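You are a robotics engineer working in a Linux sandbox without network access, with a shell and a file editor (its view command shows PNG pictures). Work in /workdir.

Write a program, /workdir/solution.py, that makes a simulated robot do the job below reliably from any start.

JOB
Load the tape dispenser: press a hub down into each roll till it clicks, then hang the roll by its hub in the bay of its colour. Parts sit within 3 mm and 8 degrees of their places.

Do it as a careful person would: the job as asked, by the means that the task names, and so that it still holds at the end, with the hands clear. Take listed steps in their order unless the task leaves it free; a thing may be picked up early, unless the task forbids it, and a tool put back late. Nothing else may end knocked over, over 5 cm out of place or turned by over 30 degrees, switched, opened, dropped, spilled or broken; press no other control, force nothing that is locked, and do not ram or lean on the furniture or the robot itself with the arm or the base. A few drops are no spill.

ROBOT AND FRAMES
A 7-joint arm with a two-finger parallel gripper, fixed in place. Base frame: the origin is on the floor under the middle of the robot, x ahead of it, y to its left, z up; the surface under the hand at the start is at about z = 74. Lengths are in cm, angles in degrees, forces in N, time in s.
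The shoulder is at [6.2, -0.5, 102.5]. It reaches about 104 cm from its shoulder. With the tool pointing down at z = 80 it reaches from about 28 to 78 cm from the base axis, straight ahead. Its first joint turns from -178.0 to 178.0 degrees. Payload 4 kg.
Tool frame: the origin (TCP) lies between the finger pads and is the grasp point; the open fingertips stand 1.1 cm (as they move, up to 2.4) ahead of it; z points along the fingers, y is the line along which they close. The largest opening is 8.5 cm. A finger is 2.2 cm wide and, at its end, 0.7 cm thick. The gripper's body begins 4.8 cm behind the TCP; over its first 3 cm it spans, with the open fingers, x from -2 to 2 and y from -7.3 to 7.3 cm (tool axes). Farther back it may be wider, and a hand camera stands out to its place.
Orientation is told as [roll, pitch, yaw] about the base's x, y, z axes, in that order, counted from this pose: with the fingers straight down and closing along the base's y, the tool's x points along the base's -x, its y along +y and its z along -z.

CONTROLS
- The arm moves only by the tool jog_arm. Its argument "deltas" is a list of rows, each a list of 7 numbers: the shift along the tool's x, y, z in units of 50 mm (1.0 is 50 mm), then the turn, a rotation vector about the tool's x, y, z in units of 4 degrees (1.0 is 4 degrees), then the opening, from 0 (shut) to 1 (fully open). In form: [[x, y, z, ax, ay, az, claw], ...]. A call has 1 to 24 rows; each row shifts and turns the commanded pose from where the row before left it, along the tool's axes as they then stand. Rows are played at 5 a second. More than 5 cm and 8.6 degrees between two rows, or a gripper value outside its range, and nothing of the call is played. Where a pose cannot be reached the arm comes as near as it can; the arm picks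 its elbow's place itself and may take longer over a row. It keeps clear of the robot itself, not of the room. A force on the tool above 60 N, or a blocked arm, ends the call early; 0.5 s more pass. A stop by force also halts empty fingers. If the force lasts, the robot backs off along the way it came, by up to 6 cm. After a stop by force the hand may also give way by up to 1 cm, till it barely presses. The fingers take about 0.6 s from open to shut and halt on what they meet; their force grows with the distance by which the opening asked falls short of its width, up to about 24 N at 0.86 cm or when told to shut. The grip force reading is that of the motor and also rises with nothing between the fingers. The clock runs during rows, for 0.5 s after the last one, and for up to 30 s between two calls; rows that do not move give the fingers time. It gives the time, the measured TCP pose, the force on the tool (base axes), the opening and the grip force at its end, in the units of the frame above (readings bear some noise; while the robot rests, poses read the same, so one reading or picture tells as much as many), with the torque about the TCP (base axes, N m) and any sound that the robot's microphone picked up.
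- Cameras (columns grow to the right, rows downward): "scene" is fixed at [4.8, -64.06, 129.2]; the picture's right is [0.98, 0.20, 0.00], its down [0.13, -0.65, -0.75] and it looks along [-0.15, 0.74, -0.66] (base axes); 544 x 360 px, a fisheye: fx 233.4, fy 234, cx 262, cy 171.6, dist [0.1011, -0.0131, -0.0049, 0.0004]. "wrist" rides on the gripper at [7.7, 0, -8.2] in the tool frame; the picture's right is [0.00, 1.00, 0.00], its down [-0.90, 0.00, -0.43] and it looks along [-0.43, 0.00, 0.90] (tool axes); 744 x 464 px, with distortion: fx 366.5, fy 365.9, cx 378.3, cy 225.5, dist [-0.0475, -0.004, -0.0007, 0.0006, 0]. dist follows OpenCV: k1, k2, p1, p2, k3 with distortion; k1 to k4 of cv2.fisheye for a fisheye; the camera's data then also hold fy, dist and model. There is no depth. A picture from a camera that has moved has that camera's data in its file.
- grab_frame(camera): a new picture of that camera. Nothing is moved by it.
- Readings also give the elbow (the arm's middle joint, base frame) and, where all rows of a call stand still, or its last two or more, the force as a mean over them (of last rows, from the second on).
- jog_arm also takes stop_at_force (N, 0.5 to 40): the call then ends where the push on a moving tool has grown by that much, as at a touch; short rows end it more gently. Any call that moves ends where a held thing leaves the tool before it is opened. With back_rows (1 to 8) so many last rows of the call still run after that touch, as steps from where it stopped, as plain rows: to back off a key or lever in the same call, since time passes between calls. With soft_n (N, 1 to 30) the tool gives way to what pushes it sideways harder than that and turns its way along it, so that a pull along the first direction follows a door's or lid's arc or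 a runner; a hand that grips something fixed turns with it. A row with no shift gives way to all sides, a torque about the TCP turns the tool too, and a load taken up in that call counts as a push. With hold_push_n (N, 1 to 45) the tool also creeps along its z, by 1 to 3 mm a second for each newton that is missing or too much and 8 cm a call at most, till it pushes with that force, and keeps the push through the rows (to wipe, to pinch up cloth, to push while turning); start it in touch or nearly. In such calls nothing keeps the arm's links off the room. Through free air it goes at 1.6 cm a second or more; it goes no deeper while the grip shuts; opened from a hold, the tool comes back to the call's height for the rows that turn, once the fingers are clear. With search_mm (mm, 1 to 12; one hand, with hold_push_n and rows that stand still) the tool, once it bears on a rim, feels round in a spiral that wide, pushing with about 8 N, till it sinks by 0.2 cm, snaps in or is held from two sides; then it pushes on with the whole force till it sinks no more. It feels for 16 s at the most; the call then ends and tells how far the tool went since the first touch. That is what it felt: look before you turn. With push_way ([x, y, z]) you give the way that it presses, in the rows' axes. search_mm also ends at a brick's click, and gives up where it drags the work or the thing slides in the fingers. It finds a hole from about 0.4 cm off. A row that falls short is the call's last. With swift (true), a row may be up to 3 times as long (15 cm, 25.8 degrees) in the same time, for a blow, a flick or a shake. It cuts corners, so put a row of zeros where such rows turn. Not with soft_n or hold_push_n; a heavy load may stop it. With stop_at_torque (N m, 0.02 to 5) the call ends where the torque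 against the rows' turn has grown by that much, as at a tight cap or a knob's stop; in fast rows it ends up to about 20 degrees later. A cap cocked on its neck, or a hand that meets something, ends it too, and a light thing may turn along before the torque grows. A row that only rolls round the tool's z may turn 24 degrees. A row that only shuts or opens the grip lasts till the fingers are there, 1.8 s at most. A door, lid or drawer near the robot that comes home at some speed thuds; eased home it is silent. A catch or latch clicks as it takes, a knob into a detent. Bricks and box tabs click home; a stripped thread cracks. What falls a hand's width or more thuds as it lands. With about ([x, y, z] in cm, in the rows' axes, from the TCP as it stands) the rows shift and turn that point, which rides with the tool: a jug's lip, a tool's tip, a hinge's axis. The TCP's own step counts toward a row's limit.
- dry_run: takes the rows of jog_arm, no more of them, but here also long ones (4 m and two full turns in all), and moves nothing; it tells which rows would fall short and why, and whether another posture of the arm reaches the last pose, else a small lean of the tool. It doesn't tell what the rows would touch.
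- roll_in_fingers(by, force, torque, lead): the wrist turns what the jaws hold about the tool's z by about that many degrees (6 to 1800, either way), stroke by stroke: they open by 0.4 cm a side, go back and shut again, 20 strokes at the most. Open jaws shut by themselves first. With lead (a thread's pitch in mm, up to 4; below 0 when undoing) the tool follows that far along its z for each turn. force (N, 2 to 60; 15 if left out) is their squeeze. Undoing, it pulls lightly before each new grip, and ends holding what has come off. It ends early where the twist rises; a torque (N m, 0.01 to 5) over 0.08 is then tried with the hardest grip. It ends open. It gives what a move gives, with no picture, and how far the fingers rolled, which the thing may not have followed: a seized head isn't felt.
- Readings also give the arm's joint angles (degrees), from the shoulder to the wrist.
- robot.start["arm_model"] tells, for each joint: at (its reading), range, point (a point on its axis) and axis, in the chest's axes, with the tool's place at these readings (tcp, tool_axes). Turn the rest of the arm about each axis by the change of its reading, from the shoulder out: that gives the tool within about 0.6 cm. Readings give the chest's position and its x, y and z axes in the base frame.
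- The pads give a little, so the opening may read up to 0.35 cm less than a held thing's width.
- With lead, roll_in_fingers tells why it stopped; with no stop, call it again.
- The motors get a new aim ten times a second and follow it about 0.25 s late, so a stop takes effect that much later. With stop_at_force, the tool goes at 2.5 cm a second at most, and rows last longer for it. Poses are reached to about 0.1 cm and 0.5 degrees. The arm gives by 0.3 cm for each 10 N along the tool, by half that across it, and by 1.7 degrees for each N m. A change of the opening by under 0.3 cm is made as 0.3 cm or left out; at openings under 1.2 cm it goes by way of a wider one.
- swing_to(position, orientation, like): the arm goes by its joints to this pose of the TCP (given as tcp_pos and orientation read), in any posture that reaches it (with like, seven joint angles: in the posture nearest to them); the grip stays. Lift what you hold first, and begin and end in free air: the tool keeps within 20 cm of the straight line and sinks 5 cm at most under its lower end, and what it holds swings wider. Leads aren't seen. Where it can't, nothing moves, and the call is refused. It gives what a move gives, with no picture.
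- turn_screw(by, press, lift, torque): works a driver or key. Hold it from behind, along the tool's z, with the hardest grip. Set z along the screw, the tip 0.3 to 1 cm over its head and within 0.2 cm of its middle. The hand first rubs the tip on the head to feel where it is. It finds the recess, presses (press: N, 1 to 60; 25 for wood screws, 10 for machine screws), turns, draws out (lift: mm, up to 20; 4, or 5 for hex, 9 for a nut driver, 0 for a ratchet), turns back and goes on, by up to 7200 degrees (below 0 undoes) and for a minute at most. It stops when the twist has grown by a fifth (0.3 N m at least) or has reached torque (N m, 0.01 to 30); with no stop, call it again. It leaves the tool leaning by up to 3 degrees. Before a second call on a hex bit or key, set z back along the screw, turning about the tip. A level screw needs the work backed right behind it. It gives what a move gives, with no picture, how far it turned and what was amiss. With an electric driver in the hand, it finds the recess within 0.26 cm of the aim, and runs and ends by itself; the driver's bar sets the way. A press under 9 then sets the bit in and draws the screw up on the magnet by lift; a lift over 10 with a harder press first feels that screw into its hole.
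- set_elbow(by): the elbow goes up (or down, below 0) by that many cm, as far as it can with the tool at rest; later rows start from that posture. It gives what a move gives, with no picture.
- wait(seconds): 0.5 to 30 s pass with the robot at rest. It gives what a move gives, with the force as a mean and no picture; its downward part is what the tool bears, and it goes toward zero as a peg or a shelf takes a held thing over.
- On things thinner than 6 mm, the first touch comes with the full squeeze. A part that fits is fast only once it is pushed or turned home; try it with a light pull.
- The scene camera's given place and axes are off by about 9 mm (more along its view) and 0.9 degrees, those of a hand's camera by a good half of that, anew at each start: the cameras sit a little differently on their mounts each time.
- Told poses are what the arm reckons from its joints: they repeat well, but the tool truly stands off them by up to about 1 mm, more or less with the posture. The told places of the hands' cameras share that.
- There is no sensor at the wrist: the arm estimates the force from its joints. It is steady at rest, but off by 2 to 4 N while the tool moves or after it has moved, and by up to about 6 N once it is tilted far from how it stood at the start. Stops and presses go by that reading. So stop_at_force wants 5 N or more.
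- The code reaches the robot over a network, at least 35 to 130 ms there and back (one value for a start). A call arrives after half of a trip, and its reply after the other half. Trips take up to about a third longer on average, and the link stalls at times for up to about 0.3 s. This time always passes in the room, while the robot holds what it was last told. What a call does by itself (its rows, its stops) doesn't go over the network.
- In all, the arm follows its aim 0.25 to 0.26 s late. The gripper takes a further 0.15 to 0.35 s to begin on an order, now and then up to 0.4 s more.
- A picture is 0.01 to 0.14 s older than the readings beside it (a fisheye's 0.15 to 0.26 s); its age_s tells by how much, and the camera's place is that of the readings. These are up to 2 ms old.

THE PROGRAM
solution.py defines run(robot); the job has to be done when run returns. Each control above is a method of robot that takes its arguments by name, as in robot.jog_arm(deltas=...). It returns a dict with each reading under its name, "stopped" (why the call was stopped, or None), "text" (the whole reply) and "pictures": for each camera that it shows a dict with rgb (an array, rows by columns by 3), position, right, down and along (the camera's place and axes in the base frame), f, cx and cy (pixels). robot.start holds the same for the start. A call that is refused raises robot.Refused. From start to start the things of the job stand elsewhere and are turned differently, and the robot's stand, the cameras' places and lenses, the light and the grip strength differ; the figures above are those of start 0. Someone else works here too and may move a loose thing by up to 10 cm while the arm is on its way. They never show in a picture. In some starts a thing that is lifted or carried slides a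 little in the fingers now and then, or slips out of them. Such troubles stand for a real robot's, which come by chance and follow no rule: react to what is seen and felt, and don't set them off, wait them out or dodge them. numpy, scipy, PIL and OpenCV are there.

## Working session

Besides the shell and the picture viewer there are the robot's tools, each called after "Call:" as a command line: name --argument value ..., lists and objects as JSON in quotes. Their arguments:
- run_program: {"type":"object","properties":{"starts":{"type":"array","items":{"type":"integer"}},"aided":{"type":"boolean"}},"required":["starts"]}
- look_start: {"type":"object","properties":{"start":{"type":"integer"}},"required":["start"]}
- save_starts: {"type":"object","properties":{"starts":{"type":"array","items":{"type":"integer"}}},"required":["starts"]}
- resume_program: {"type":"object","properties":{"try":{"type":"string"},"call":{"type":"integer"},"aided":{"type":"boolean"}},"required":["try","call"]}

Start 0 reads:
time: 0.0
tcp_pos: [45.17, -8.95, 104.87]
orientation: [0.0, -0.1, 0.0]
force: [0.0, 0.0, 0.0]
moment: [0.0, 0.0, 0.0]
gripper_width: 8.52
grasp_force: 0.0
joint angles: [16.5, 14.6, 38.4, 91.8, -9.2, 76.7, -156.9]
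elbow: [16.7, 2.5, 143.11]
chest position: [0.01, -0.0, 102.47]
chest axes: [[1.0, 0.0004, 0.0], [-0.0004, 1.0, 0.0], [0.0, 0.0, 1.0]]
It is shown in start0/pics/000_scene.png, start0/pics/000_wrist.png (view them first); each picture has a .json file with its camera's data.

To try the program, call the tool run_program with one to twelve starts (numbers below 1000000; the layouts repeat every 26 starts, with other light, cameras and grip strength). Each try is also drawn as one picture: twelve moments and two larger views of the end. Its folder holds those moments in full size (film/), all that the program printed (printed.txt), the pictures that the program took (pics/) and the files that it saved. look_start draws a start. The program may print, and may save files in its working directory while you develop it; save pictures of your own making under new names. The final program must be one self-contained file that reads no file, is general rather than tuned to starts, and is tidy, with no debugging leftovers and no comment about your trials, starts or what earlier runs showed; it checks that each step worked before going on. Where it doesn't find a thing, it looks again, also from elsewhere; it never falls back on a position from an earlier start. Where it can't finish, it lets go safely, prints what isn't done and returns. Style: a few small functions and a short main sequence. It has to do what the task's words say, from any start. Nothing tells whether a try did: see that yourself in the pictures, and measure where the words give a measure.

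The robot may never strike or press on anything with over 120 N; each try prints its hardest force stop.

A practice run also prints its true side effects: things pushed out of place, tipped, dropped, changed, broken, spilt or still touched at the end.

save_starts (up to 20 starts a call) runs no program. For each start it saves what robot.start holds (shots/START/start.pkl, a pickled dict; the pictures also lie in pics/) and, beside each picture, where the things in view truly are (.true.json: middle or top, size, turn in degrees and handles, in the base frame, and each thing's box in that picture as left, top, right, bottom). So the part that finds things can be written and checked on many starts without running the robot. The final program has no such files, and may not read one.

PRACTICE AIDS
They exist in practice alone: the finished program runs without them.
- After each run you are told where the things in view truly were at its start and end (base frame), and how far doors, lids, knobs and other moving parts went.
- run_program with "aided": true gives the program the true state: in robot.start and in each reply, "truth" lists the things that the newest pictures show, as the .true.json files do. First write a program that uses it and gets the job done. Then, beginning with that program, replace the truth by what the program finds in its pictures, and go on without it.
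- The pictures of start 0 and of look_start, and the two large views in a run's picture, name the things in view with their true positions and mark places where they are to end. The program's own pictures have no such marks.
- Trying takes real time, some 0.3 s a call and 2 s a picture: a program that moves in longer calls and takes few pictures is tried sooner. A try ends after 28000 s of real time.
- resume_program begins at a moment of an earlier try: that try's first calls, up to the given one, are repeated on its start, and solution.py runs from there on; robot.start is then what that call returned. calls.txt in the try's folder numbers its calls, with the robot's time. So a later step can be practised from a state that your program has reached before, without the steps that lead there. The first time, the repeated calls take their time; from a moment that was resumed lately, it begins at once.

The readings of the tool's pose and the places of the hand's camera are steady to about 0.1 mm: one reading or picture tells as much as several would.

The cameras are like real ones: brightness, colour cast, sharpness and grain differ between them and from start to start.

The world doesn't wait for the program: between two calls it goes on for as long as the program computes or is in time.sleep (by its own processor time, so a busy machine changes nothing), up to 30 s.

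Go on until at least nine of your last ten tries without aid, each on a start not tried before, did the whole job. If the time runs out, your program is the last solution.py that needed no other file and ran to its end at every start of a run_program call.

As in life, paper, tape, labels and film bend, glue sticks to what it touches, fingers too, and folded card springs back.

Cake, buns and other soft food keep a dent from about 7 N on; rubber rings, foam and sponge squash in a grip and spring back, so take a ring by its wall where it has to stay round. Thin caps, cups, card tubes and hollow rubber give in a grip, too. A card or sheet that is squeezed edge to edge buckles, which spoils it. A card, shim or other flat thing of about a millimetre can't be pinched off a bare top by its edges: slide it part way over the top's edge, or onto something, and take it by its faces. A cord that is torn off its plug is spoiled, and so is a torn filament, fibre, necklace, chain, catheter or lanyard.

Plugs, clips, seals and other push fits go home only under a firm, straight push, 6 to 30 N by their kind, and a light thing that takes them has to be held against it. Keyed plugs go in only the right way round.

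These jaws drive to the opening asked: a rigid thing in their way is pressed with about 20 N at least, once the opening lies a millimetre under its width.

```bash
cd /workdir; ls -laR . | head -50; cat start0/pics/*.json
```

```text
.:
total 16
drwxr-xr-x  4 agent agent 4096 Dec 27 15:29 .
drwxr-xr-x 22 root  root  4096 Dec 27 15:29 ..
drwxr-xr-x  2 agent agent 4096 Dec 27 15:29 pics
drwxr-xr-x  3 agent agent 4096 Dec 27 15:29 start0

./pics:
total 8
drwxr-xr-x 2 agent agent 4096 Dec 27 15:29 .
drwxr-xr-x 4 agent agent 4096 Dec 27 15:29 ..

./start0:
total 12
drwxr-xr-x 3 agent agent 4096 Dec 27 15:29 .
drwxr-xr-x 4 agent agent 4096 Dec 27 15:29 ..
drwxr-xr-x 2 agent agent 4096 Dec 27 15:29 pics

./start0/pics:
total 812
drwxr-xr-x 2 agent agent   4096 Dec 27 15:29 .
drwxr-xr-x 3 agent agent   4096 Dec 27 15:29 ..
-rw-r--r-- 1 agent agent    269 Jan  1  1970 000_scene.json
-rw-r--r-- 1 agent agent 319906 Jan  1  1970 000_scene.png
-rw-r--r-- 1 agent agent    270 Jan  1  1970 000_wrist.json
-rw-r--r-- 1 agent agent 491489 Jan  1  1970 000_wrist.png
{"position": [4.8, -64.06, 129.2], "right": [0.9798, 0.2002, 0.0], "down": [0.132, -0.6459, -0.7519], "along": [-0.1505, 0.7367, -0.6593], "f": 233.4, "cx": 262.0, "cy": 171.6, "fy": 234.0, "dist": [0.1011, -0.0131, -0.0049, 0.0004], "model": "fisheye", "age_s": 0.217}{"position": [37.46, -8.91, 113.05], "right": [-0.002, 1.0, 0.0002], "down": [0.9023, 0.0018, 0.4311], "along": [0.4311, 0.001, -0.9023], "f": 366.5, "cx": 378.3, "cy": 225.5, "fy": 365.9, "dist": [-0.0475, -0.004, -0.0007, 0.0006, 0], "model": "radial", "age_s": 0.044}
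```

View /workdir/start0/pics/000_scene.png

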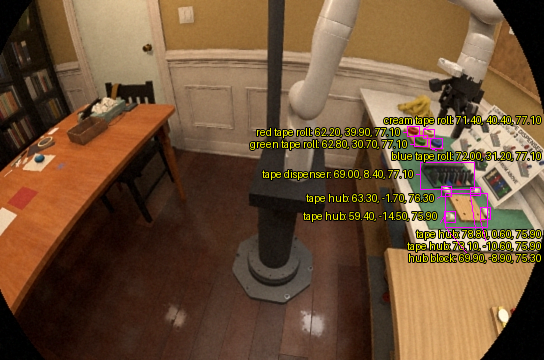

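View /workdir/start0/pics/000_wrist.png

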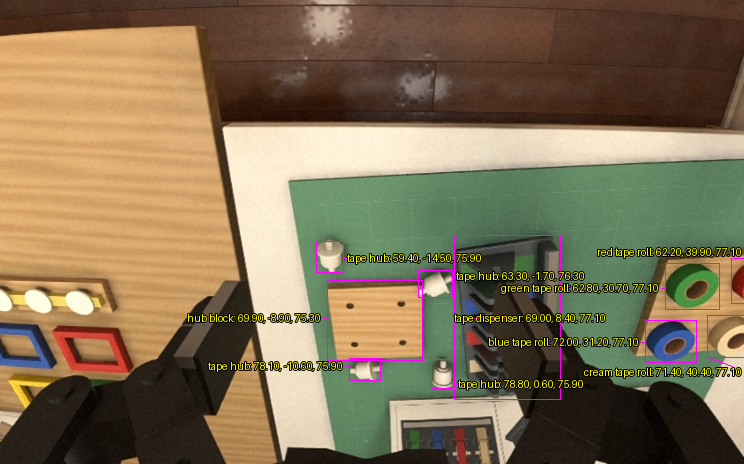

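Call:
save_starts --starts '[0,1,2,3,4,5,6,7,8,9,10,11,12]'

```text
shots/0: start.pkl, pics/000_scene.true.json, pics/000_wrist.true.json
shots/1: start.pkl, pics/000_scene.true.json, pics/000_wrist.true.json
shots/2: start.pkl, pics/000_scene.true.json, pics/000_wrist.true.json
shots/3: start.pkl, pics/000_scene.true.json, pics/000_wrist.true.json
shots/4: start.pkl, pics/000_scene.true.json, pics/000_wrist.true.json
shots/5: start.pkl, pics/000_scene.true.json, pics/000_wrist.true.json
shots/6: start.pkl, pics/000_scene.true.json, pics/000_wrist.true.json
shots/7: start.pkl, pics/000_scene.true.json, pics/000_wrist.true.json
shots/8: start.pkl, pics/000_scene.true.json, pics/000_wrist.true.json
shots/9: start.pkl, pics/000_scene.true.json, pics/000_wrist.true.json
shots/10: start.pkl, pics/000_scene.true.json, pics/000_wrist.true.json
shots/11: start.pkl, pics/000_scene.true.json, pics/000_wrist.true.json
shots/12: start.pkl, pics/000_scene.true.json, pics/000_wrist.true.json
```

Call:
look_start --start 1

```text
time: 0.0
tcp_pos: [32.03, 29.5, 102.16]
orientation: [0.0, 0.0, 0.0]
force: [0.0, 0.0, 0.0]
moment: [0.0, 0.0, 0.0]
gripper_width: 8.52
grasp_force: 0.0
joint angles: [43.0, 13.5, -6.7, 95.7, 1.6, 70.8, 129.9]
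elbow: [13.51, 6.31, 143.4]
chest position: [0.01, 0.02, 102.47]
chest axes: [[1.0, 0.0, 0.0], [0.0, 1.0, 0.0], [0.0, 0.0, 1.0]]
pictures: runs/002_start1/pics/000_scene.png, runs/002_start1/pics/000_wrist.png
```

```bash
cd /workdir; cat shots/0/pics/000_wrist.true.json; echo; cat shots/0/pics/000_scene.true.json; echo; python3 -c "
import pickle
s=pickle.load(open('shots/0/start.pkl','rb'))
for k,v in s.items():
    if k=='pictures':
        for c,p in v.items(): print(c,{a:(b if a!='rgb' else b.shape) for a,b in p.items()})
    else: print(k,v)
"; nproc; free -g; python3 -V; pip list 2>/dev/null
```

```text
{"time_s": 0.0, "things": [{"name": "tape dispenser", "centre": [69.0, 8.4, 77.1], "size": [22.6, 11.8, 5.1], "yaw": -170.0, "tilt": 0, "foot_top_z": [74.6, 79.7], "box": [454, 235, 560, 399]}, {"name": "cream tape roll", "centre": [71.4, 40.4, 77.1], "size": [5.6, 5.6, 1.9], "yaw": -86.0, "tilt": 0, "foot_top_z": [76.2, 78.1], "box": [707, 315, 758, 357]}, {"name": "red tape roll", "centre": [62.2, 39.9, 77.1], "size": [5.6, 5.6, 1.9], "yaw": -86.0, "tilt": 0, "foot_top_z": [76.2, 78.1], "box": [731, 258, 783, 303]}, {"name": "blue tape roll", "centre": [72.0, 31.2, 77.1], "size": [5.6, 5.6, 1.9], "yaw": -86.0, "tilt": 0, "foot_top_z": [76.2, 78.1], "box": [645, 320, 696, 362]}, {"name": "green tape roll", "centre": [62.8, 30.7, 77.1], "size": [5.6, 5.6, 1.9], "yaw": -86.0, "tilt": 0, "foot_top_z": [76.2, 78.1], "box": [665, 263, 719, 309]}, {"name": "tape hub", "centre": [63.3, -1.7, 76.3], "size": [3.1, 3.1, 4.5], "yaw": 116.0, "tilt": 95, "foot_top_z": [74.5, 78.0], "box": [418, 270, 452, 297]}, {"name": "tape hub", "centre": [59.4, -14.5, 75.9], "size": [3.1, 3.1, 4.5], "yaw": -50.0, "tilt": 81, "foot_top_z": [73.8, 78.1], "box": [316, 241, 343, 272]}, {"name":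 "tape hub", "centre": [78.8, 0.6, 75.9], "size": [3.1, 3.1, 4.5], "yaw": -82.0, "tilt": 81, "foot_top_z": [73.5, 78.4], "box": [431, 359, 454, 388]}, {"name": "tape hub", "centre": [78.1, -10.6, 75.9], "size": [3.1, 3.1, 4.5], "yaw": -123.0, "tilt": 81, "foot_top_z": [73.8, 78.1], "box": [349, 358, 380, 380]}, {"name": "hub block", "centre": [69.9, -8.9, 75.3], "size": [12.0, 12.0, 1.4], "yaw": -86.0, "tilt": 0, "foot_top_z": [74.6, 76.0], "box": [327, 280, 422, 360]}]}
{"time_s": 0.0, "things": [{"name": "tape dispenser", "centre": [69.0, 8.4, 77.1], "size": [22.6, 11.8, 5.1], "yaw": -170.0, "tilt": 0, "foot_top_z": [74.6, 79.7], "box": [420, 162, 474, 189]}, {"name": "cream tape roll", "centre": [71.4, 40.4, 77.1], "size": [5.6, 5.6, 1.9], "yaw": -86.0, "tilt": 0, "foot_top_z": [76.2, 78.1], "box": [423, 129, 434, 138]}, {"name": "red tape roll", "centre": [62.2, 39.9, 77.1], "size": [5.6, 5.6, 1.9], "yaw": -86.0, "tilt": 0, "foot_top_z": [76.2, 78.1], "box": [407, 126, 419, 136]}, {"name": "blue tape roll", "centre": [72.0, 31.2, 77.1], "size": [5.6, 5.6, 1.9], "yaw": -86.0, "tilt": 0, "foot_top_z": [76.2, 78.1], "box": [430, 138, 442, 148]}, {"name": "green tape roll", "centre": [62.8, 30.7, 77.1], "size": [5.6, 5.6, 1.9], "yaw": -86.0, "tilt": 0, "foot_top_z": [76.2, 78.1], "box": [414, 135, 427, 146]}, {"name": "tape hub", "centre": [63.3, -1.7, 76.3], "size": [3.1, 3.1, 4.5], "yaw": 116.0, "tilt": 95, "foot_top_z": [74.5, 78.0], "box": [441, 186, 451, 196]}, {"name": "tape hub", "centre": [59.4, -14.5, 75.9], "size": [3.1, 3.1, 4.5], "yaw": -50.0, "tilt": 81, "foot_top_z": [73.8, 78.1], "box": [444, 211, 455, 222]}, {"name": "tape hub", "centre": [78.8, 0.6, 75.9], "size": [3.1, 3.1, 4.5], "yaw": -82.0, "tilt": 81, "foot_top_z": [73.5, 78.4], "box": [470, 187, 480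, 195]}, {"name": "tape hub", "centre": [78.1, -10.6, 75.9], "size": [3.1, 3.1, 4.5], "yaw": -123.0, "tilt": 81, "foot_top_z": [73.8, 78.1], "box": [480, 207, 490, 219]}, {"name": "hub block", "centre": [69.9, -8.9, 75.3], "size": [12.0, 12.0, 1.4], "yaw": -86.0, "tilt": 0, "foot_top_z": [74.6, 76.0], "box": [445, 193, 487, 227]}]}
stopped None
text time: 0.0
tcp_pos: [45.17, -8.95, 104.87]
orientation: [0.0, -0.1, 0.0]
force: [0.0, 0.0, 0.0]
moment: [0.0, 0.0, 0.0]
gripper_width: 8.52
grasp_force: 0.0
joint angles: [16.5, 14.6, 38.4, 91.8, -9.2, 76.7, -156.9]
elbow: [16.7, 2.5, 143.11]
chest position: [0.01, -0.0, 102.47]
chest axes: [[1.0, 0.0004, 0.0], [-0.0004, 1.0, 0.0], [0.0, 0.0, 1.0]]
time 0.0
tcp_pos [45.17, -8.95, 104.87]
orientation [0.0, -0.1, 0.0]
force [0.0, 0.0, 0.0]
moment [0.0, 0.0, 0.0]
gripper_width 8.52
grasp_force 0.0
joint angles [16.5, 14.6, 38.4, 91.8, -9.2, 76.7, -156.9]
elbow [16.7, 2.5, 143.11]
chest position [0.01, -0.0, 102.47]
chest axes [[1.0, 0.0004, 0.0], [-0.0004, 1.0, 0.0], [0.0, 0.0, 1.0]]
scene {'position': array([  4.8 , -64.06, 129.2 ]), 'right': array([0.9798, 0.2002, 0.    ]), 'down': array([ 0.132 , -0.6459, -0.7519]), 'along': array([-0.1505,  0.7367, -0.6593]), 'f': 233.4, 'cx': 262.0, 'cy': 171.6, 'fy': 234.0, 'dist': array([ 0.1011, -0.0131, -0.0049,  0.0004]), 'model': 'fisheye', 'age_s': 0.217, 'rgb': (360, 544, 3)}
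wrist {'position': array([ 37.46,  -8.91, 113.05]), 'right': array([-2.e-03,  1.e+00,  2.e-04]), 'down': array([0.9023, 0.0018, 0.4311]), 'along': array([ 0.4311,  0.001 , -0.9023]), 'f': 366.5, 'cx': 378.3, 'cy': 225.5, 'fy': 365.9, 'dist': array([-0.0475, -0.004 , -0.0007,  0.0006,  0.    ]), 'model': 'radial', 'age_s': 0.044, 'rgb': (464, 744, 3)}
arm_model {'at': [16.47, 14.59, 38.37, 91.82, -9.24, 76.75, -156.88], 'range': [[-175.0, 175.0], [-126.0, 126.0], [-175.0, 175.0], [2.0, 145.0], [-175.0, 175.0], [-117.0, 117.0], [-175.0, 175.0]], 'point': [[6.0, 0.0, -12.84], [6.15, -0.52, 0.0], [11.41, 0.38, 20.36], [16.72, 2.47, 40.62], [35.61, -4.91, 35.77], [45.1, -8.95, 33.35], [45.13, -8.94, 16.61]], 'axis': [[0.0, 0.0, 1.0], [-0.2835, 0.959, 0.0], [-0.2416, -0.0714, -0.9678], [0.3539, 0.9221, -0.1564], [-0.8955, 0.3823, 0.2281], [0.3926, 0.9197, 0.0], [-0.0011, 0.0005, 1.0]], 'slides': [False, False, False, False, False, False, False], 'tcp': [45.15, -8.95, 2.4], 'tool_axes': [[-1.0, -0.0001, -0.0011], [-0.0001, 1.0, -0.0005], [0.0011, -0.0005, -1.0]]}
2
               total        used        free      shared  buff/cache   available
Mem:               3           0           3           0           0           3
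Swap:              0           0           0
Python 3.13.15
```

View /workdir/runs/002_start1/pics/000_wrist.png

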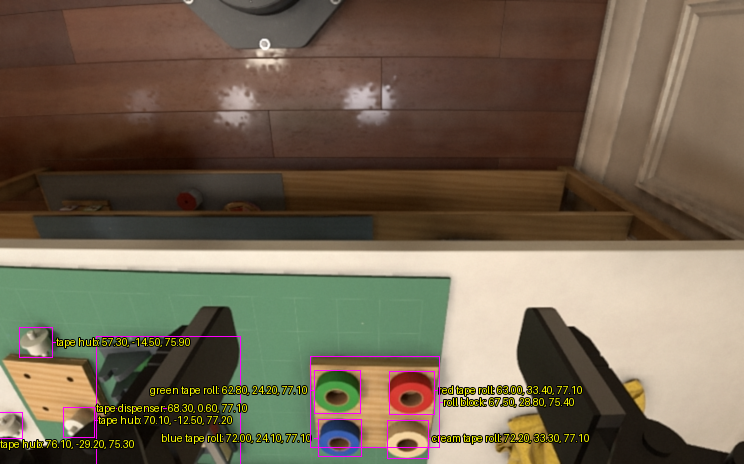

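View /workdir/runs/002_start1/pics/000_scene.png

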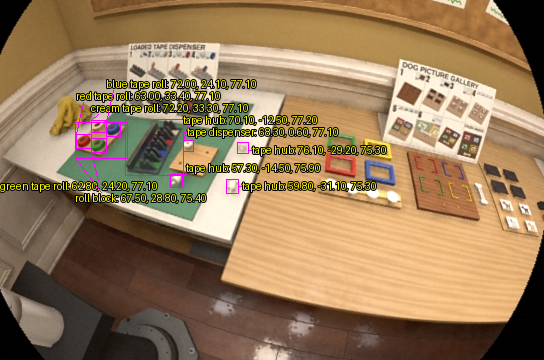

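Call:
save_starts --starts '[13,14,15,16,17,18,19,20,21,22,23,24,25,26,27,52]'

```text
shots/13: start.pkl, pics/000_scene.true.json, pics/000_wrist.true.json
shots/14: start.pkl, pics/000_scene.true.json, pics/000_wrist.true.json
shots/15: start.pkl, pics/000_scene.true.json, pics/000_wrist.true.json
shots/16: start.pkl, pics/000_scene.true.json, pics/000_wrist.true.json
shots/17: start.pkl, pics/000_scene.true.json, pics/000_wrist.true.json
shots/18: start.pkl, pics/000_scene.true.json, pics/000_wrist.true.json
shots/19: start.pkl, pics/000_scene.true.json, pics/000_wrist.true.json
shots/20: start.pkl, pics/000_scene.true.json, pics/000_wrist.true.json
shots/21: start.pkl, pics/000_scene.true.json, pics/000_wrist.true.json
shots/22: start.pkl, pics/000_scene.true.json, pics/000_wrist.true.json
shots/23: start.pkl, pics/000_scene.true.json, pics/000_wrist.true.json
shots/24: start.pkl, pics/000_scene.true.json, pics/000_wrist.true.json
shots/25: start.pkl, pics/000_scene.true.json, pics/000_wrist.true.json
shots/26: start.pkl, pics/000_scene.true.json, pics/000_wrist.true.json
shots/27: start.pkl, pics/000_scene.true.json, pics/000_wrist.true.json
shots/52: start.pkl, pics/000_scene.true.json, pics/000_wrist.true.json
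```

```bash
cd /workdir; cat > lst.py <<'E'
import json,sys,pickle,glob
for s in sys.argv[1:]:
    st=pickle.load(open(f'shots/{s}/start.pkl','rb'))
    print('==',s,st['tcp_pos'],st['orientation'],st['chest position'], st['pictures']['scene']['position'])
    seen=[]
    for c in ('wrist','scene'):
        for t in json.load(open(f'shots/{s}/pics/000_{c}.true.json'))['things']:
            k=(t['name'],tuple(t['centre']))
            if k in seen: continue
            seen.append(k)
            print('  ',c[0],t['name'],t['centre'],t['size'] if 'hub'!=t['name'][-3:] else '',t['yaw'],t['tilt'],{a:b for a,b in t.items() if a not in('name','centre','size','yaw','tilt','box','foot_top_z')})
E
python3 lst.py 1 2 3 4 5 6 7 8 9 10 11 12
```

```text
== 1 [32.03, 29.5, 102.16] [0.0, 0.0, 0.0] [0.01, 0.02, 102.47] [ 22.8  -49.8  129.07]
   w tape dispenser [68.3, 0.6, 77.1] [22.6, 11.8, 5.1] -172.0 0 {}
   w cream tape roll [72.2, 33.3, 77.1] [5.6, 5.6, 1.9] -91.0 0 {}
   w red tape roll [63.0, 33.4, 77.1] [5.6, 5.6, 1.9] -91.0 0 {}
   w blue tape roll [72.0, 24.1, 77.1] [5.6, 5.6, 1.9] -91.0 0 {}
   w green tape roll [62.8, 24.2, 77.1] [5.6, 5.6, 1.9] -91.0 0 {}
   w tape hub [57.3, -14.5, 75.9]  -55.0 81 {}
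   w tape hub [59.8, -31.1, 75.3]  -126.0 81 {}
   w tape hub [70.1, -12.5, 77.2]  -91.0 0 {}
   w tape hub [76.1, -29.2, 75.3]  -47.0 81 {}
   w roll block [67.5, 28.8, 75.4] [16.0, 16.0, 1.6] -91.0 0 {}
== 2 [43.3, 29.79, 99.7] [0.0, 0.0, 0.0] [0.0, -0.01, 102.49] [  6.23 -50.22 129.99]
   w tape dispenser [62.4, 13.1, 77.1] [22.6, 11.8, 5.1] 174.0 0 {}
   w cream tape roll [65.6, 35.0, 77.1] [5.6, 5.6, 1.9] -89.0 0 {}
   w red tape roll [56.4, 34.8, 77.1] [5.6, 5.6, 1.9] -89.0 0 {}
   w blue tape roll [65.7, 25.8, 77.1] [5.6, 5.6, 1.9] -89.0 0 {}
   w green tape roll [56.5, 25.6, 77.1] [5.6, 5.6, 1.9] -89.0 0 {}
   w tape hub [53.9, -5.3, 75.9]  154.0 81 {}
   w tape hub [54.6, -15.0, 76.4]  -178.0 107 {}
   w tape hub [70.9, -12.0, 75.9]  -157.0 81 {}
   w tape hub [65.2, -17.4, 77.2]  -89.0 0 {}
   w roll block [61.1, 30.3, 75.4] [16.0, 16.0, 1.6] -89.0 0 {}
   w green craft board [69.5, 7.9, 74.3] [62.0, 56.0, 0.6] -89.0 0 {}
== 3 [44.57, 10.54, 110.09] [0.0, 0.0, 0.1] [0.0, -0.01, 102.5] [ 22.19 -63.75 130.26]
   w tape dispenser [63.4, 7.6, 77.1] [22.6, 11.8, 5.1] -90.0 0 {}
   w cream tape roll [65.0, 34.7, 77.1] [5.6, 5.6, 1.9] -90.0 0 {}
   w red tape roll [55.8, 34.8, 77.1] [5.6, 5.6, 1.9] -90.0 0 {}
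   w blue tape roll [64.9, 25.5, 77.1] [5.6, 5.6, 1.9] -90.0 0 {}
   w green tape roll [55.7, 25.6, 77.1] [5.6, 5.6, 1.9] -90.0 0 {}
   w tape hub [47.8, -9.9, 75.9]  -177.0 81 {}
   w tape hub [51.1, -18.9, 75.9]  155.0 81 {}
   w tape hub [58.8, -6.7, 76.2]  140.0 95 {}
   w tape hub [62.4, -26.5, 75.3]  149.0 81 {}
   w roll block [60.3, 30.1, 75.4] [16.0, 16.0, 1.6] -90.0 0 {}
   w green craft board [68.2, 7.6, 74.3] [62.0, 56.0, 0.6] -90.0 0 {}
== 4 [33.92, -31.17, 108.13] [-0.1, 0.0, 0.1] [-0.01, 0.0, 102.47] [ 22.05  49.27 145.19]
   w tape dispenser [72.6, 3.0, 77.1] [22.6, 11.8, 5.1] -91.0 0 {}
   w cream tape roll [74.4, 30.1, 77.1] [5.6, 5.6, 1.9] -91.0 0 {}
   w red tape roll [65.2, 30.2, 77.1] [5.6, 5.6, 1.9] -91.0 0 {}
   w blue tape roll [74.2, 20.9, 77.1] [5.6, 5.6, 1.9] -91.0 0 {}
   w green tape roll [65.1, 21.0, 77.1] [5.6, 5.6, 1.9] -91.0 0 {}
   w tape hub [65.8, -15.6, 77.2]  -91.0 0 {}
   w tape hub [64.8, -30.0, 75.3]  -159.0 81 {}
   w tape hub [79.4, -20.2, 75.9]  -114.0 81 {}
   w tape hub [72.3, -22.3, 77.2]  -91.0 0 {}
== 5 [42.56, 17.43, 108.16] [0.0, 0.0, 0.1] [0.0, 0.0, 102.48] [ 22.78 -49.11 145.57]
   w tape dispenser [66.7, 16.0, 77.1] [22.6, 11.8, 5.1] 44.0 0 {}
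   w cream tape roll [72.3, 41.9, 77.1] [5.6, 5.6, 1.9] -96.0 0 {}
   w red tape roll [63.1, 42.8, 77.1] [5.6, 5.6, 1.9] -96.0 0 {}
   w blue tape roll [71.3, 32.7, 77.1] [5.6, 5.6, 1.9] -96.0 0 {}
   w green tape roll [62.2, 33.7, 77.1] [5.6, 5.6, 1.9] -96.0 0 {}
   w tape hub [59.7, -2.8, 77.2]  -96.0 0 {}
   w tape hub [55.8, -22.5, 75.4]  -165.0 80 {}
   w tape hub [72.0, -1.0, 75.9]  18.0 81 {}
   w tape hub [70.5, -15.8, 75.9]  -134.0 81 {}
== 6 [50.2, -20.81, 102.01] [0.0, -0.1, 0.1] [-0.01, 0.01, 102.48] [ 40.56  64.12 145.52]
   w tape dispenser [70.1, 12.6, 77.1] [22.6, 11.8, 5.1] 111.0 0 {}
   w cream tape roll [72.4, 40.1, 77.1] [5.6, 5.6, 1.9] -90.0 0 {}
   w red tape roll [63.2, 40.1, 77.1] [5.6, 5.6, 1.9] -90.0 0 {}
   w blue tape roll [72.5, 30.9, 77.1] [5.6, 5.6, 1.9] -90.0 0 {}
   w green tape roll [63.3, 30.9, 77.1] [5.6, 5.6, 1.9] -90.0 0 {}
   w tape hub [55.3, -8.6, 75.9]  -160.0 81 {}
   w tape hub [61.7, -28.3, 75.3]  -44.0 81 {}
   w tape hub [71.3, -5.7, 77.2]  -90.0 0 {}
   w tape hub [71.4, -12.3, 77.2]  -90.0 0 {}
   w hub block [68.0, -9.0, 75.3] [12.0, 12.0, 1.4] -90.0 0 {}
   w sticky pad [66.9, -53.7, 76.2] [3.8, 3.8, 0.3] -90.0 0 {}
== 7 [43.73, -32.24, 106.94] [0.0, 0.0, 0.0] [0.02, 0.0, 102.49] [  5.04 -49.17 129.07]
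   w tape dispenser [60.8, 8.7, 77.1] [22.6, 11.8, 5.1] -172.0 0 {}
   w cream tape roll [64.6, 35.5, 77.1] [5.6, 5.6, 1.9] -92.0 0 {}
   w red tape roll [55.4, 35.9, 77.1] [5.6, 5.6, 1.9] -92.0 0 {}
   w blue tape roll [64.2, 26.4, 77.1] [5.6, 5.6, 1.9] -92.0 0 {}
   w green tape roll [55.0, 26.7, 77.1] [5.6, 5.6, 1.9] -92.0 0 {}
   w tape hub [49.0, -9.7, 75.9]  166.0 81 {}
   w tape hub [46.5, -28.6, 75.3]  -171.0 81 {}
   w tape hub [65.8, -12.1, 76.0]  43.0 76 {}
   w tape hub [65.4, -18.3, 76.3]  0.0 95 {}
   w hub block [58.1, -13.3, 75.3] [12.0, 12.0, 1.4] -92.0 0 {}
   w sticky pad [56.9, -53.7, 76.2] [3.8, 3.8, 0.3] -90.0 0 {}
   w sticky pad [56.9, -59.9, 76.2] [3.8, 3.8, 0.3] -90.0 0 {}
== 8 [40.32, -22.11, 110.08] [0.0, 0.0, 0.1] [-0.01, -0.01, 102.48] [ 39.33 -49.25 129.45]
   w tape dispenser [63.8, 10.0, 77.1] [22.6, 11.8, 5.1] -94.0 0 {}
   w cream tape roll [67.1, 37.0, 77.1] [5.6, 5.6, 1.9] -94.0 0 {}
   w red tape roll [57.9, 37.6, 77.1] [5.6, 5.6, 1.9] -94.0 0 {}
   w blue tape roll [66.5, 27.8, 77.1] [5.6, 5.6, 1.9] -94.0 0 {}
   w green tape roll [57.3, 28.5, 77.1] [5.6, 5.6, 1.9] -94.0 0 {}
   w tape hub [46.5, -5.4, 75.9]  -6.0 81 {}
   w tape hub [46.4, -10.9, 75.9]  -53.0 81 {}
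   w tape hub [62.6, -8.6, 77.2]  -94.0 0 {}
   w tape hub [62.1, -15.2, 77.2]  -94.0 0 {}
   w hub block [59.1, -11.7, 75.3] [12.0, 12.0, 1.4] -94.0 0 {}
== 9 [35.66, 29.11, 109.2] [0.0, -0.1, 0.1] [0.0, -0.0, 102.47] [ 40.07 -63.87 129.46]
   w tape dispenser [62.9, 4.8, 77.1] [22.6, 11.8, 5.1] 32.0 0 {}
   w cream tape roll [66.5, 33.3, 77.1] [5.6, 5.6, 1.9] -83.0 0 {}
   w red tape roll [57.4, 32.2, 77.1] [5.6, 5.6, 1.9] -83.0 0 {}
   w blue tape roll [67.6, 24.1, 77.1] [5.6, 5.6, 1.9] -83.0 0 {}
   w green tape roll [58.5, 23.0, 77.1] [5.6, 5.6, 1.9] -83.0 0 {}
   w tape hub [52.5, -12.2, 75.9]  170.0 81 {}
   w tape hub [55.2, -23.8, 75.9]  145.0 81 {}
   w tape hub [69.3, -7.7, 75.9]  113.0 81 {}
   w tape hub [68.6, -27.4, 75.3]  -128.0 81 {}
   w roll block [62.5, 28.1, 75.4] [16.0, 16.0, 1.6] -83.0 0 {}
== 10 [46.9, -12.91, 102.52] [0.0, -0.1, 0.0] [-0.02, 0.02, 102.49] [ 23.23  50.06 129.68]
   w tape dispenser [64.0, 11.9, 77.1] [22.6, 11.8, 5.1] 22.0 0 {}
   w cream tape roll [71.6, 42.9, 77.1] [5.6, 5.6, 1.9] -94.0 0 {}
   w red tape roll [62.4, 43.6, 77.1] [5.6, 5.6, 1.9] -94.0 0 {}
   w blue tape roll [70.9, 33.8, 77.1] [5.6, 5.6, 1.9] -94.0 0 {}
   w green tape roll [61.8, 34.4, 77.1] [5.6, 5.6, 1.9] -94.0 0 {}
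   w tape hub [53.2, -3.5, 75.9]  -175.0 81 {}
   w tape hub [61.0, -13.9, 75.9]  -65.0 81 {}
   w tape hub [67.2, -2.7, 77.2]  -94.0 0 {}
   w tape hub [70.2, -15.9, 75.7]  -62.0 102 {}
   w hub block [63.7, -5.7, 75.3] [12.0, 12.0, 1.4] -94.0 0 {}
== 11 [47.97, 25.55, 106.74] [0.0, 0.0, 0.0] [-0.01, -0.01, 102.49] [ 40.67 -63.91 146.06]
   w tape dispenser [60.2, 13.2, 77.1] [22.6, 11.8, 5.1] -90.0 0 {}
   w cream tape roll [61.4, 40.3, 77.1] [5.6, 5.6, 1.9] -90.0 0 {}
   w red tape roll [52.2, 40.2, 77.1] [5.6, 5.6, 1.9] -90.0 0 {}
   w blue tape roll [61.4, 31.1, 77.1] [5.6, 5.6, 1.9] -90.0 0 {}
   w green tape roll [52.2, 31.0, 77.1] [5.6, 5.6, 1.9] -90.0 0 {}
   w tape hub [53.8, -5.6, 77.2]  -90.0 0 {}
   w tape hub [56.4, -21.5, 75.3]  -101.0 79 {}
   w tape hub [68.8, -2.7, 75.9]  24.0 81 {}
   w tape hub [65.6, -12.5, 75.9]  69.0 81 {}
   w roll block [56.8, 35.6, 75.4] [16.0, 16.0, 1.6] -90.0 0 {}
   w green craft board [65.0, 13.2, 74.3] [62.0, 56.0, 0.6] -90.0 0 {}
   w dispenser leaflet [82.6, 13.4, 87.9] [42.0, 19.3, 26.5] -90.0 0 {}
== 12 [49.62, -3.94, 102.64] [0.0, 0.0, 0.0] [-0.02, -0.01, 102.49] [ 40.31 -63.77 130.24]
   w tape dispenser [64.6, 3.5, 77.1] [22.6, 11.8, 5.1] -177.0 0 {}
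   w cream tape roll [66.5, 27.3, 77.1] [5.6, 5.6, 1.9] -84.0 0 {}
   w red tape roll [57.3, 26.4, 77.1] [5.6, 5.6, 1.9] -84.0 0 {}
   w blue tape roll [67.4, 18.2, 77.1] [5.6, 5.6, 1.9] -84.0 0 {}
   w green tape roll [58.2, 17.2, 77.1] [5.6, 5.6, 1.9] -84.0 0 {}
   w tape hub [58.9, -20.5, 75.9]  4.0 81 {}
   w tape hub [66.2, -30.3, 75.9]  -32.0 81 {}
   w tape hub [76.2, -21.9, 75.9]  -46.0 81 {}
   w tape hub [74.2, -31.8, 75.3]  -131.0 81 {}
   w green craft board [72.6, 0.7, 74.3] [62.0, 56.0, 0.6] -84.0 0 {}
   w hub block [66.9, -22.0, 75.3] [12.0, 12.0, 1.4] -84.0 0 {}
   w roll block [62.4, 22.3, 75.4] [16.0, 16.0, 1.6] -84.0 0 {}
   w dispenser leaflet [90.1, 2.5, 87.9] [42.0, 19.3, 26.5] -84.0 0 {}
```

```bash
cd /workdir; python3 lst.py 13 14 15 16 17 18 19 20 21 22 23 24 25 26 27 52 | grep -v -e sticky -e leaflet -e 'red tape' -e 'blue tape' -e 'cream tape' | cut -c1-110
```

```text
== 13 [32.44, -32.58, 107.9] [0.1, 0.0, 0.0] [0.0, -0.01, 102.48] [ 22.56  49.37 129.09]
   w tape dispenser [70.1, -3.7, 77.1] [22.6, 11.8, 5.1] 107.0 0 {}
   w green tape roll [62.6, 15.7, 77.1] [5.6, 5.6, 1.9] -87.0 0 {}
   w tape hub [65.8, -20.8, 77.2]  -87.0 0 {}
   w tape hub [64.2, -31.8, 76.2]  -37.0 95 {}
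   w tape hub [79.8, -24.3, 75.9]  169.0 81 {}
   w tape hub [71.8, -31.2, 76.2]  -51.0 95 {}
== 14 [34.7, 30.18, 100.53] [0.0, -0.1, 0.1] [-0.01, -0.0, 102.48] [ 41.05  64.34 129.75]
   w tape dispenser [59.7, 4.5, 77.1] [22.6, 11.8, 5.1] -1.0 0 {}
   w green tape roll [56.6, 21.3, 77.1] [5.6, 5.6, 1.9] -90.0 0 {}
   w tape hub [52.1, -12.5, 75.9]  128.0 81 {}
   w tape hub [52.8, -24.6, 75.9]  -101.0 81 {}
   w tape hub [64.4, -15.3, 77.2]  -90.0 0 {}
   w tape hub [70.4, -21.0, 75.9]  128.0 81 {}
   w roll block [61.2, 25.9, 75.4] [16.0, 16.0, 1.6] -90.0 0 {}
== 15 [46.69, -4.97, 102.96] [0.0, 0.1, 0.0] [-0.0, -0.0, 102.5] [  6.06 -50.11 129.36]
   w tape dispenser [69.4, 14.4, 77.1] [22.6, 11.8, 5.1] -83.0 0 {}
   w green tape roll [59.7, 32.5, 77.1] [5.6, 5.6, 1.9] -89.0 0 {}
   w tape hub [54.0, -3.4, 75.9]  160.0 81 {}
   w tape hub [54.3, -14.8, 75.9]  -39.0 81 {}
   w tape hub [73.0, -5.1, 76.2]  19.0 95 {}
   w tape hub [68.8, -14.9, 76.2]  -42.0 95 {}
   w hub block [65.2, -7.3, 75.3] [12.0, 12.0, 1.4] -89.0 0 {}
   w green craft board [72.7, 14.8, 74.3] [62.0, 56.0, 0.6] -89.0 0 {}
== 16 [44.0, 20.42, 101.69] [0.0, 0.0, 0.1] [0.01, 0.01, 102.49] [ 40.5  -64.49 144.99]
   w tape dispenser [66.4, 0.0, 77.1] [22.6, 11.8, 5.1] -87.0 0 {}
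   w green tape roll [57.7, 17.5, 77.1] [5.6, 5.6, 1.9] -87.0 0 {}
   w tape hub [52.1, -23.1, 75.9]  105.0 81 {}
   w tape hub [54.0, -29.8, 75.9]  -115.0 81 {}
   w tape hub [62.8, -14.3, 76.0]  90.0 77 {}
   w tape hub [65.3, -35.5, 75.3]  42.0 86 {}
   w roll block [62.0, 22.3, 75.4] [16.0, 16.0, 1.6] -87.0 0 {}
   w green craft board [71.2, 0.2, 74.3] [62.0, 56.0, 0.6] -87.0 0 {}
== 17 [45.39, 7.79, 106.3] [0.1, 0.0, 0.1] [-0.0, -0.01, 102.48] [ 40.53 -49.58 144.96]
   w tape dispenser [64.1, 5.4, 77.1] [22.6, 11.8, 5.1] -6.0 0 {}
   w green tape roll [60.5, 25.3, 77.1] [5.6, 5.6, 1.9] -90.0 0 {}
   w tape hub [61.9, -11.3, 77.2]  -90.0 0 {}
   w tape hub [54.2, -33.3, 75.4]  -114.0 80 {}
   w tape hub [76.9, -15.5, 75.9]  84.0 81 {}
   w tape hub [70.3, -22.2, 76.0]  -44.0 75 {}
   w green craft board [73.1, 7.4, 74.3] [62.0, 56.0, 0.6] -90.0 0 {}
   w roll block [65.1, 29.9, 75.4] [16.0, 16.0, 1.6] -90.0 0 {}
   w hub block [65.2, -14.6, 75.3] [12.0, 12.0, 1.4] -90.0 0 {}
== 18 [35.97, -33.74, 102.65] [0.0, 0.0, 0.0] [0.01, 0.0, 102.48] [ 41.1  -49.48 145.64]
   w tape dispenser [65.4, 2.2, 77.1] [22.6, 11.8, 5.1] 61.0 0 {}
   w green tape roll [57.7, 21.1, 77.1] [5.6, 5.6, 1.9] -91.0 0 {}
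   w tape hub [53.8, -19.8, 75.9]  176.0 81 {}
   w tape hub [59.7, -26.3, 76.2]  -55.0 95 {}
   w tape hub [70.4, -15.6, 75.9]  121.0 81 {}
   w tape hub [69.7, -22.3, 76.2]  -20.0 95 {}
   w hub block [61.8, -18.9, 75.3] [12.0, 12.0, 1.4] -91.0 0 {}
== 19 [26.18, 37.81, 100.36] [0.0, 0.0, 0.0] [-0.01, -0.0, 102.48] [ 40.71  64.17 145.38]
   w tape dispenser [64.2, 16.4, 77.1] [22.6, 11.8, 5.1] -97.0 0 {}
   w green tape roll [53.2, 33.0, 77.1] [5.6, 5.6, 1.9] -89.0 0 {}
   w tape hub [55.2, -3.6, 77.2]  -89.0 0 {}
   w tape hub [51.2, -11.7, 76.2]  -124.0 96 {}
   w tape hub [68.9, -3.5, 75.9]  -127.0 81 {}
   w tape hub [60.9, -14.8, 75.9]  -11.0 81 {}
   w roll block [57.7, 37.6, 75.4] [16.0, 16.0, 1.6] -89.0 0 {}
== 20 [39.75, 29.67, 100.33] [0.0, 0.0, -0.1] [0.0, 0.0, 102.47] [ 39.56  64.36 145.24]
   w tape dispenser [63.9, 2.1, 77.1] [22.6, 11.8, 5.1] -90.0 0 {}
   w green tape roll [56.3, 20.0, 77.1] [5.6, 5.6, 1.9] -90.0 0 {}
   w tape hub [57.3, -16.6, 77.2]  -90.0 0 {}
   w tape hub [57.2, -23.2, 77.2]  -90.0 0 {}
   w tape hub [61.7, -11.3, 75.9]  127.0 81 {}
   w tape hub [71.8, -19.2, 75.9]  -67.0 81 {}
   w roll block [60.9, 24.6, 75.4] [16.0, 16.0, 1.6] -90.0 0 {}Traceback (most recent call last):
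  File "/workdir/lst.py", line 11, in <module>
    print('  ',c[0],t['name'],t['centre'],t['size'] if 'hub'!=t['name'][-3:] else '',t['yaw'],t['tilt'],{a:b for a,b in t.items() if a not in('name','centre','size','yaw','tilt','box','foot_top_z')})
                                          ~^^^^^^^^
KeyError: 'size'
```

```bash
cd /workdir; cat > mont.py <<'E'
import sys,cv2,numpy as np
out=sys.argv[1]; cols=int(sys.argv[2]); sc=float(sys.argv[3])
ims=[cv2.imread(f) for f in sys.argv[4:]]
ims=[cv2.resize(i,None,fx=sc,fy=sc,interpolation=cv2.INTER_AREA if sc<1 else cv2.INTER_CUBIC) for i in ims]
h=max(i.shape[0] for i in ims); w=max(i.shape[1] for i in ims)
rows=(len(ims)+cols-1)//cols
M=np.zeros((rows*h,cols*w,3),np.uint8)
for k,i in enumerate(ims):
    M[k//cols*h:k//cols*h+i.shape[0],k%cols*w:k%cols*w+i.shape[1]]=i
    cv2.putText(M,sys.argv[4+k][-28:],(k%cols*w+3,k//cols*h+12),0,0.4,(0,255,255),1)
cv2.imwrite(out,M)
E
ls shots/3/pics; python3 mont.py /tmp/m.png 2 1 shots/{2,3,8,11,12,10}/pics/000_wrist.png
```

```text
000_scene.json
000_scene.png
000_scene.true.json
000_wrist.json
000_wrist.png
000_wrist.true.json
```

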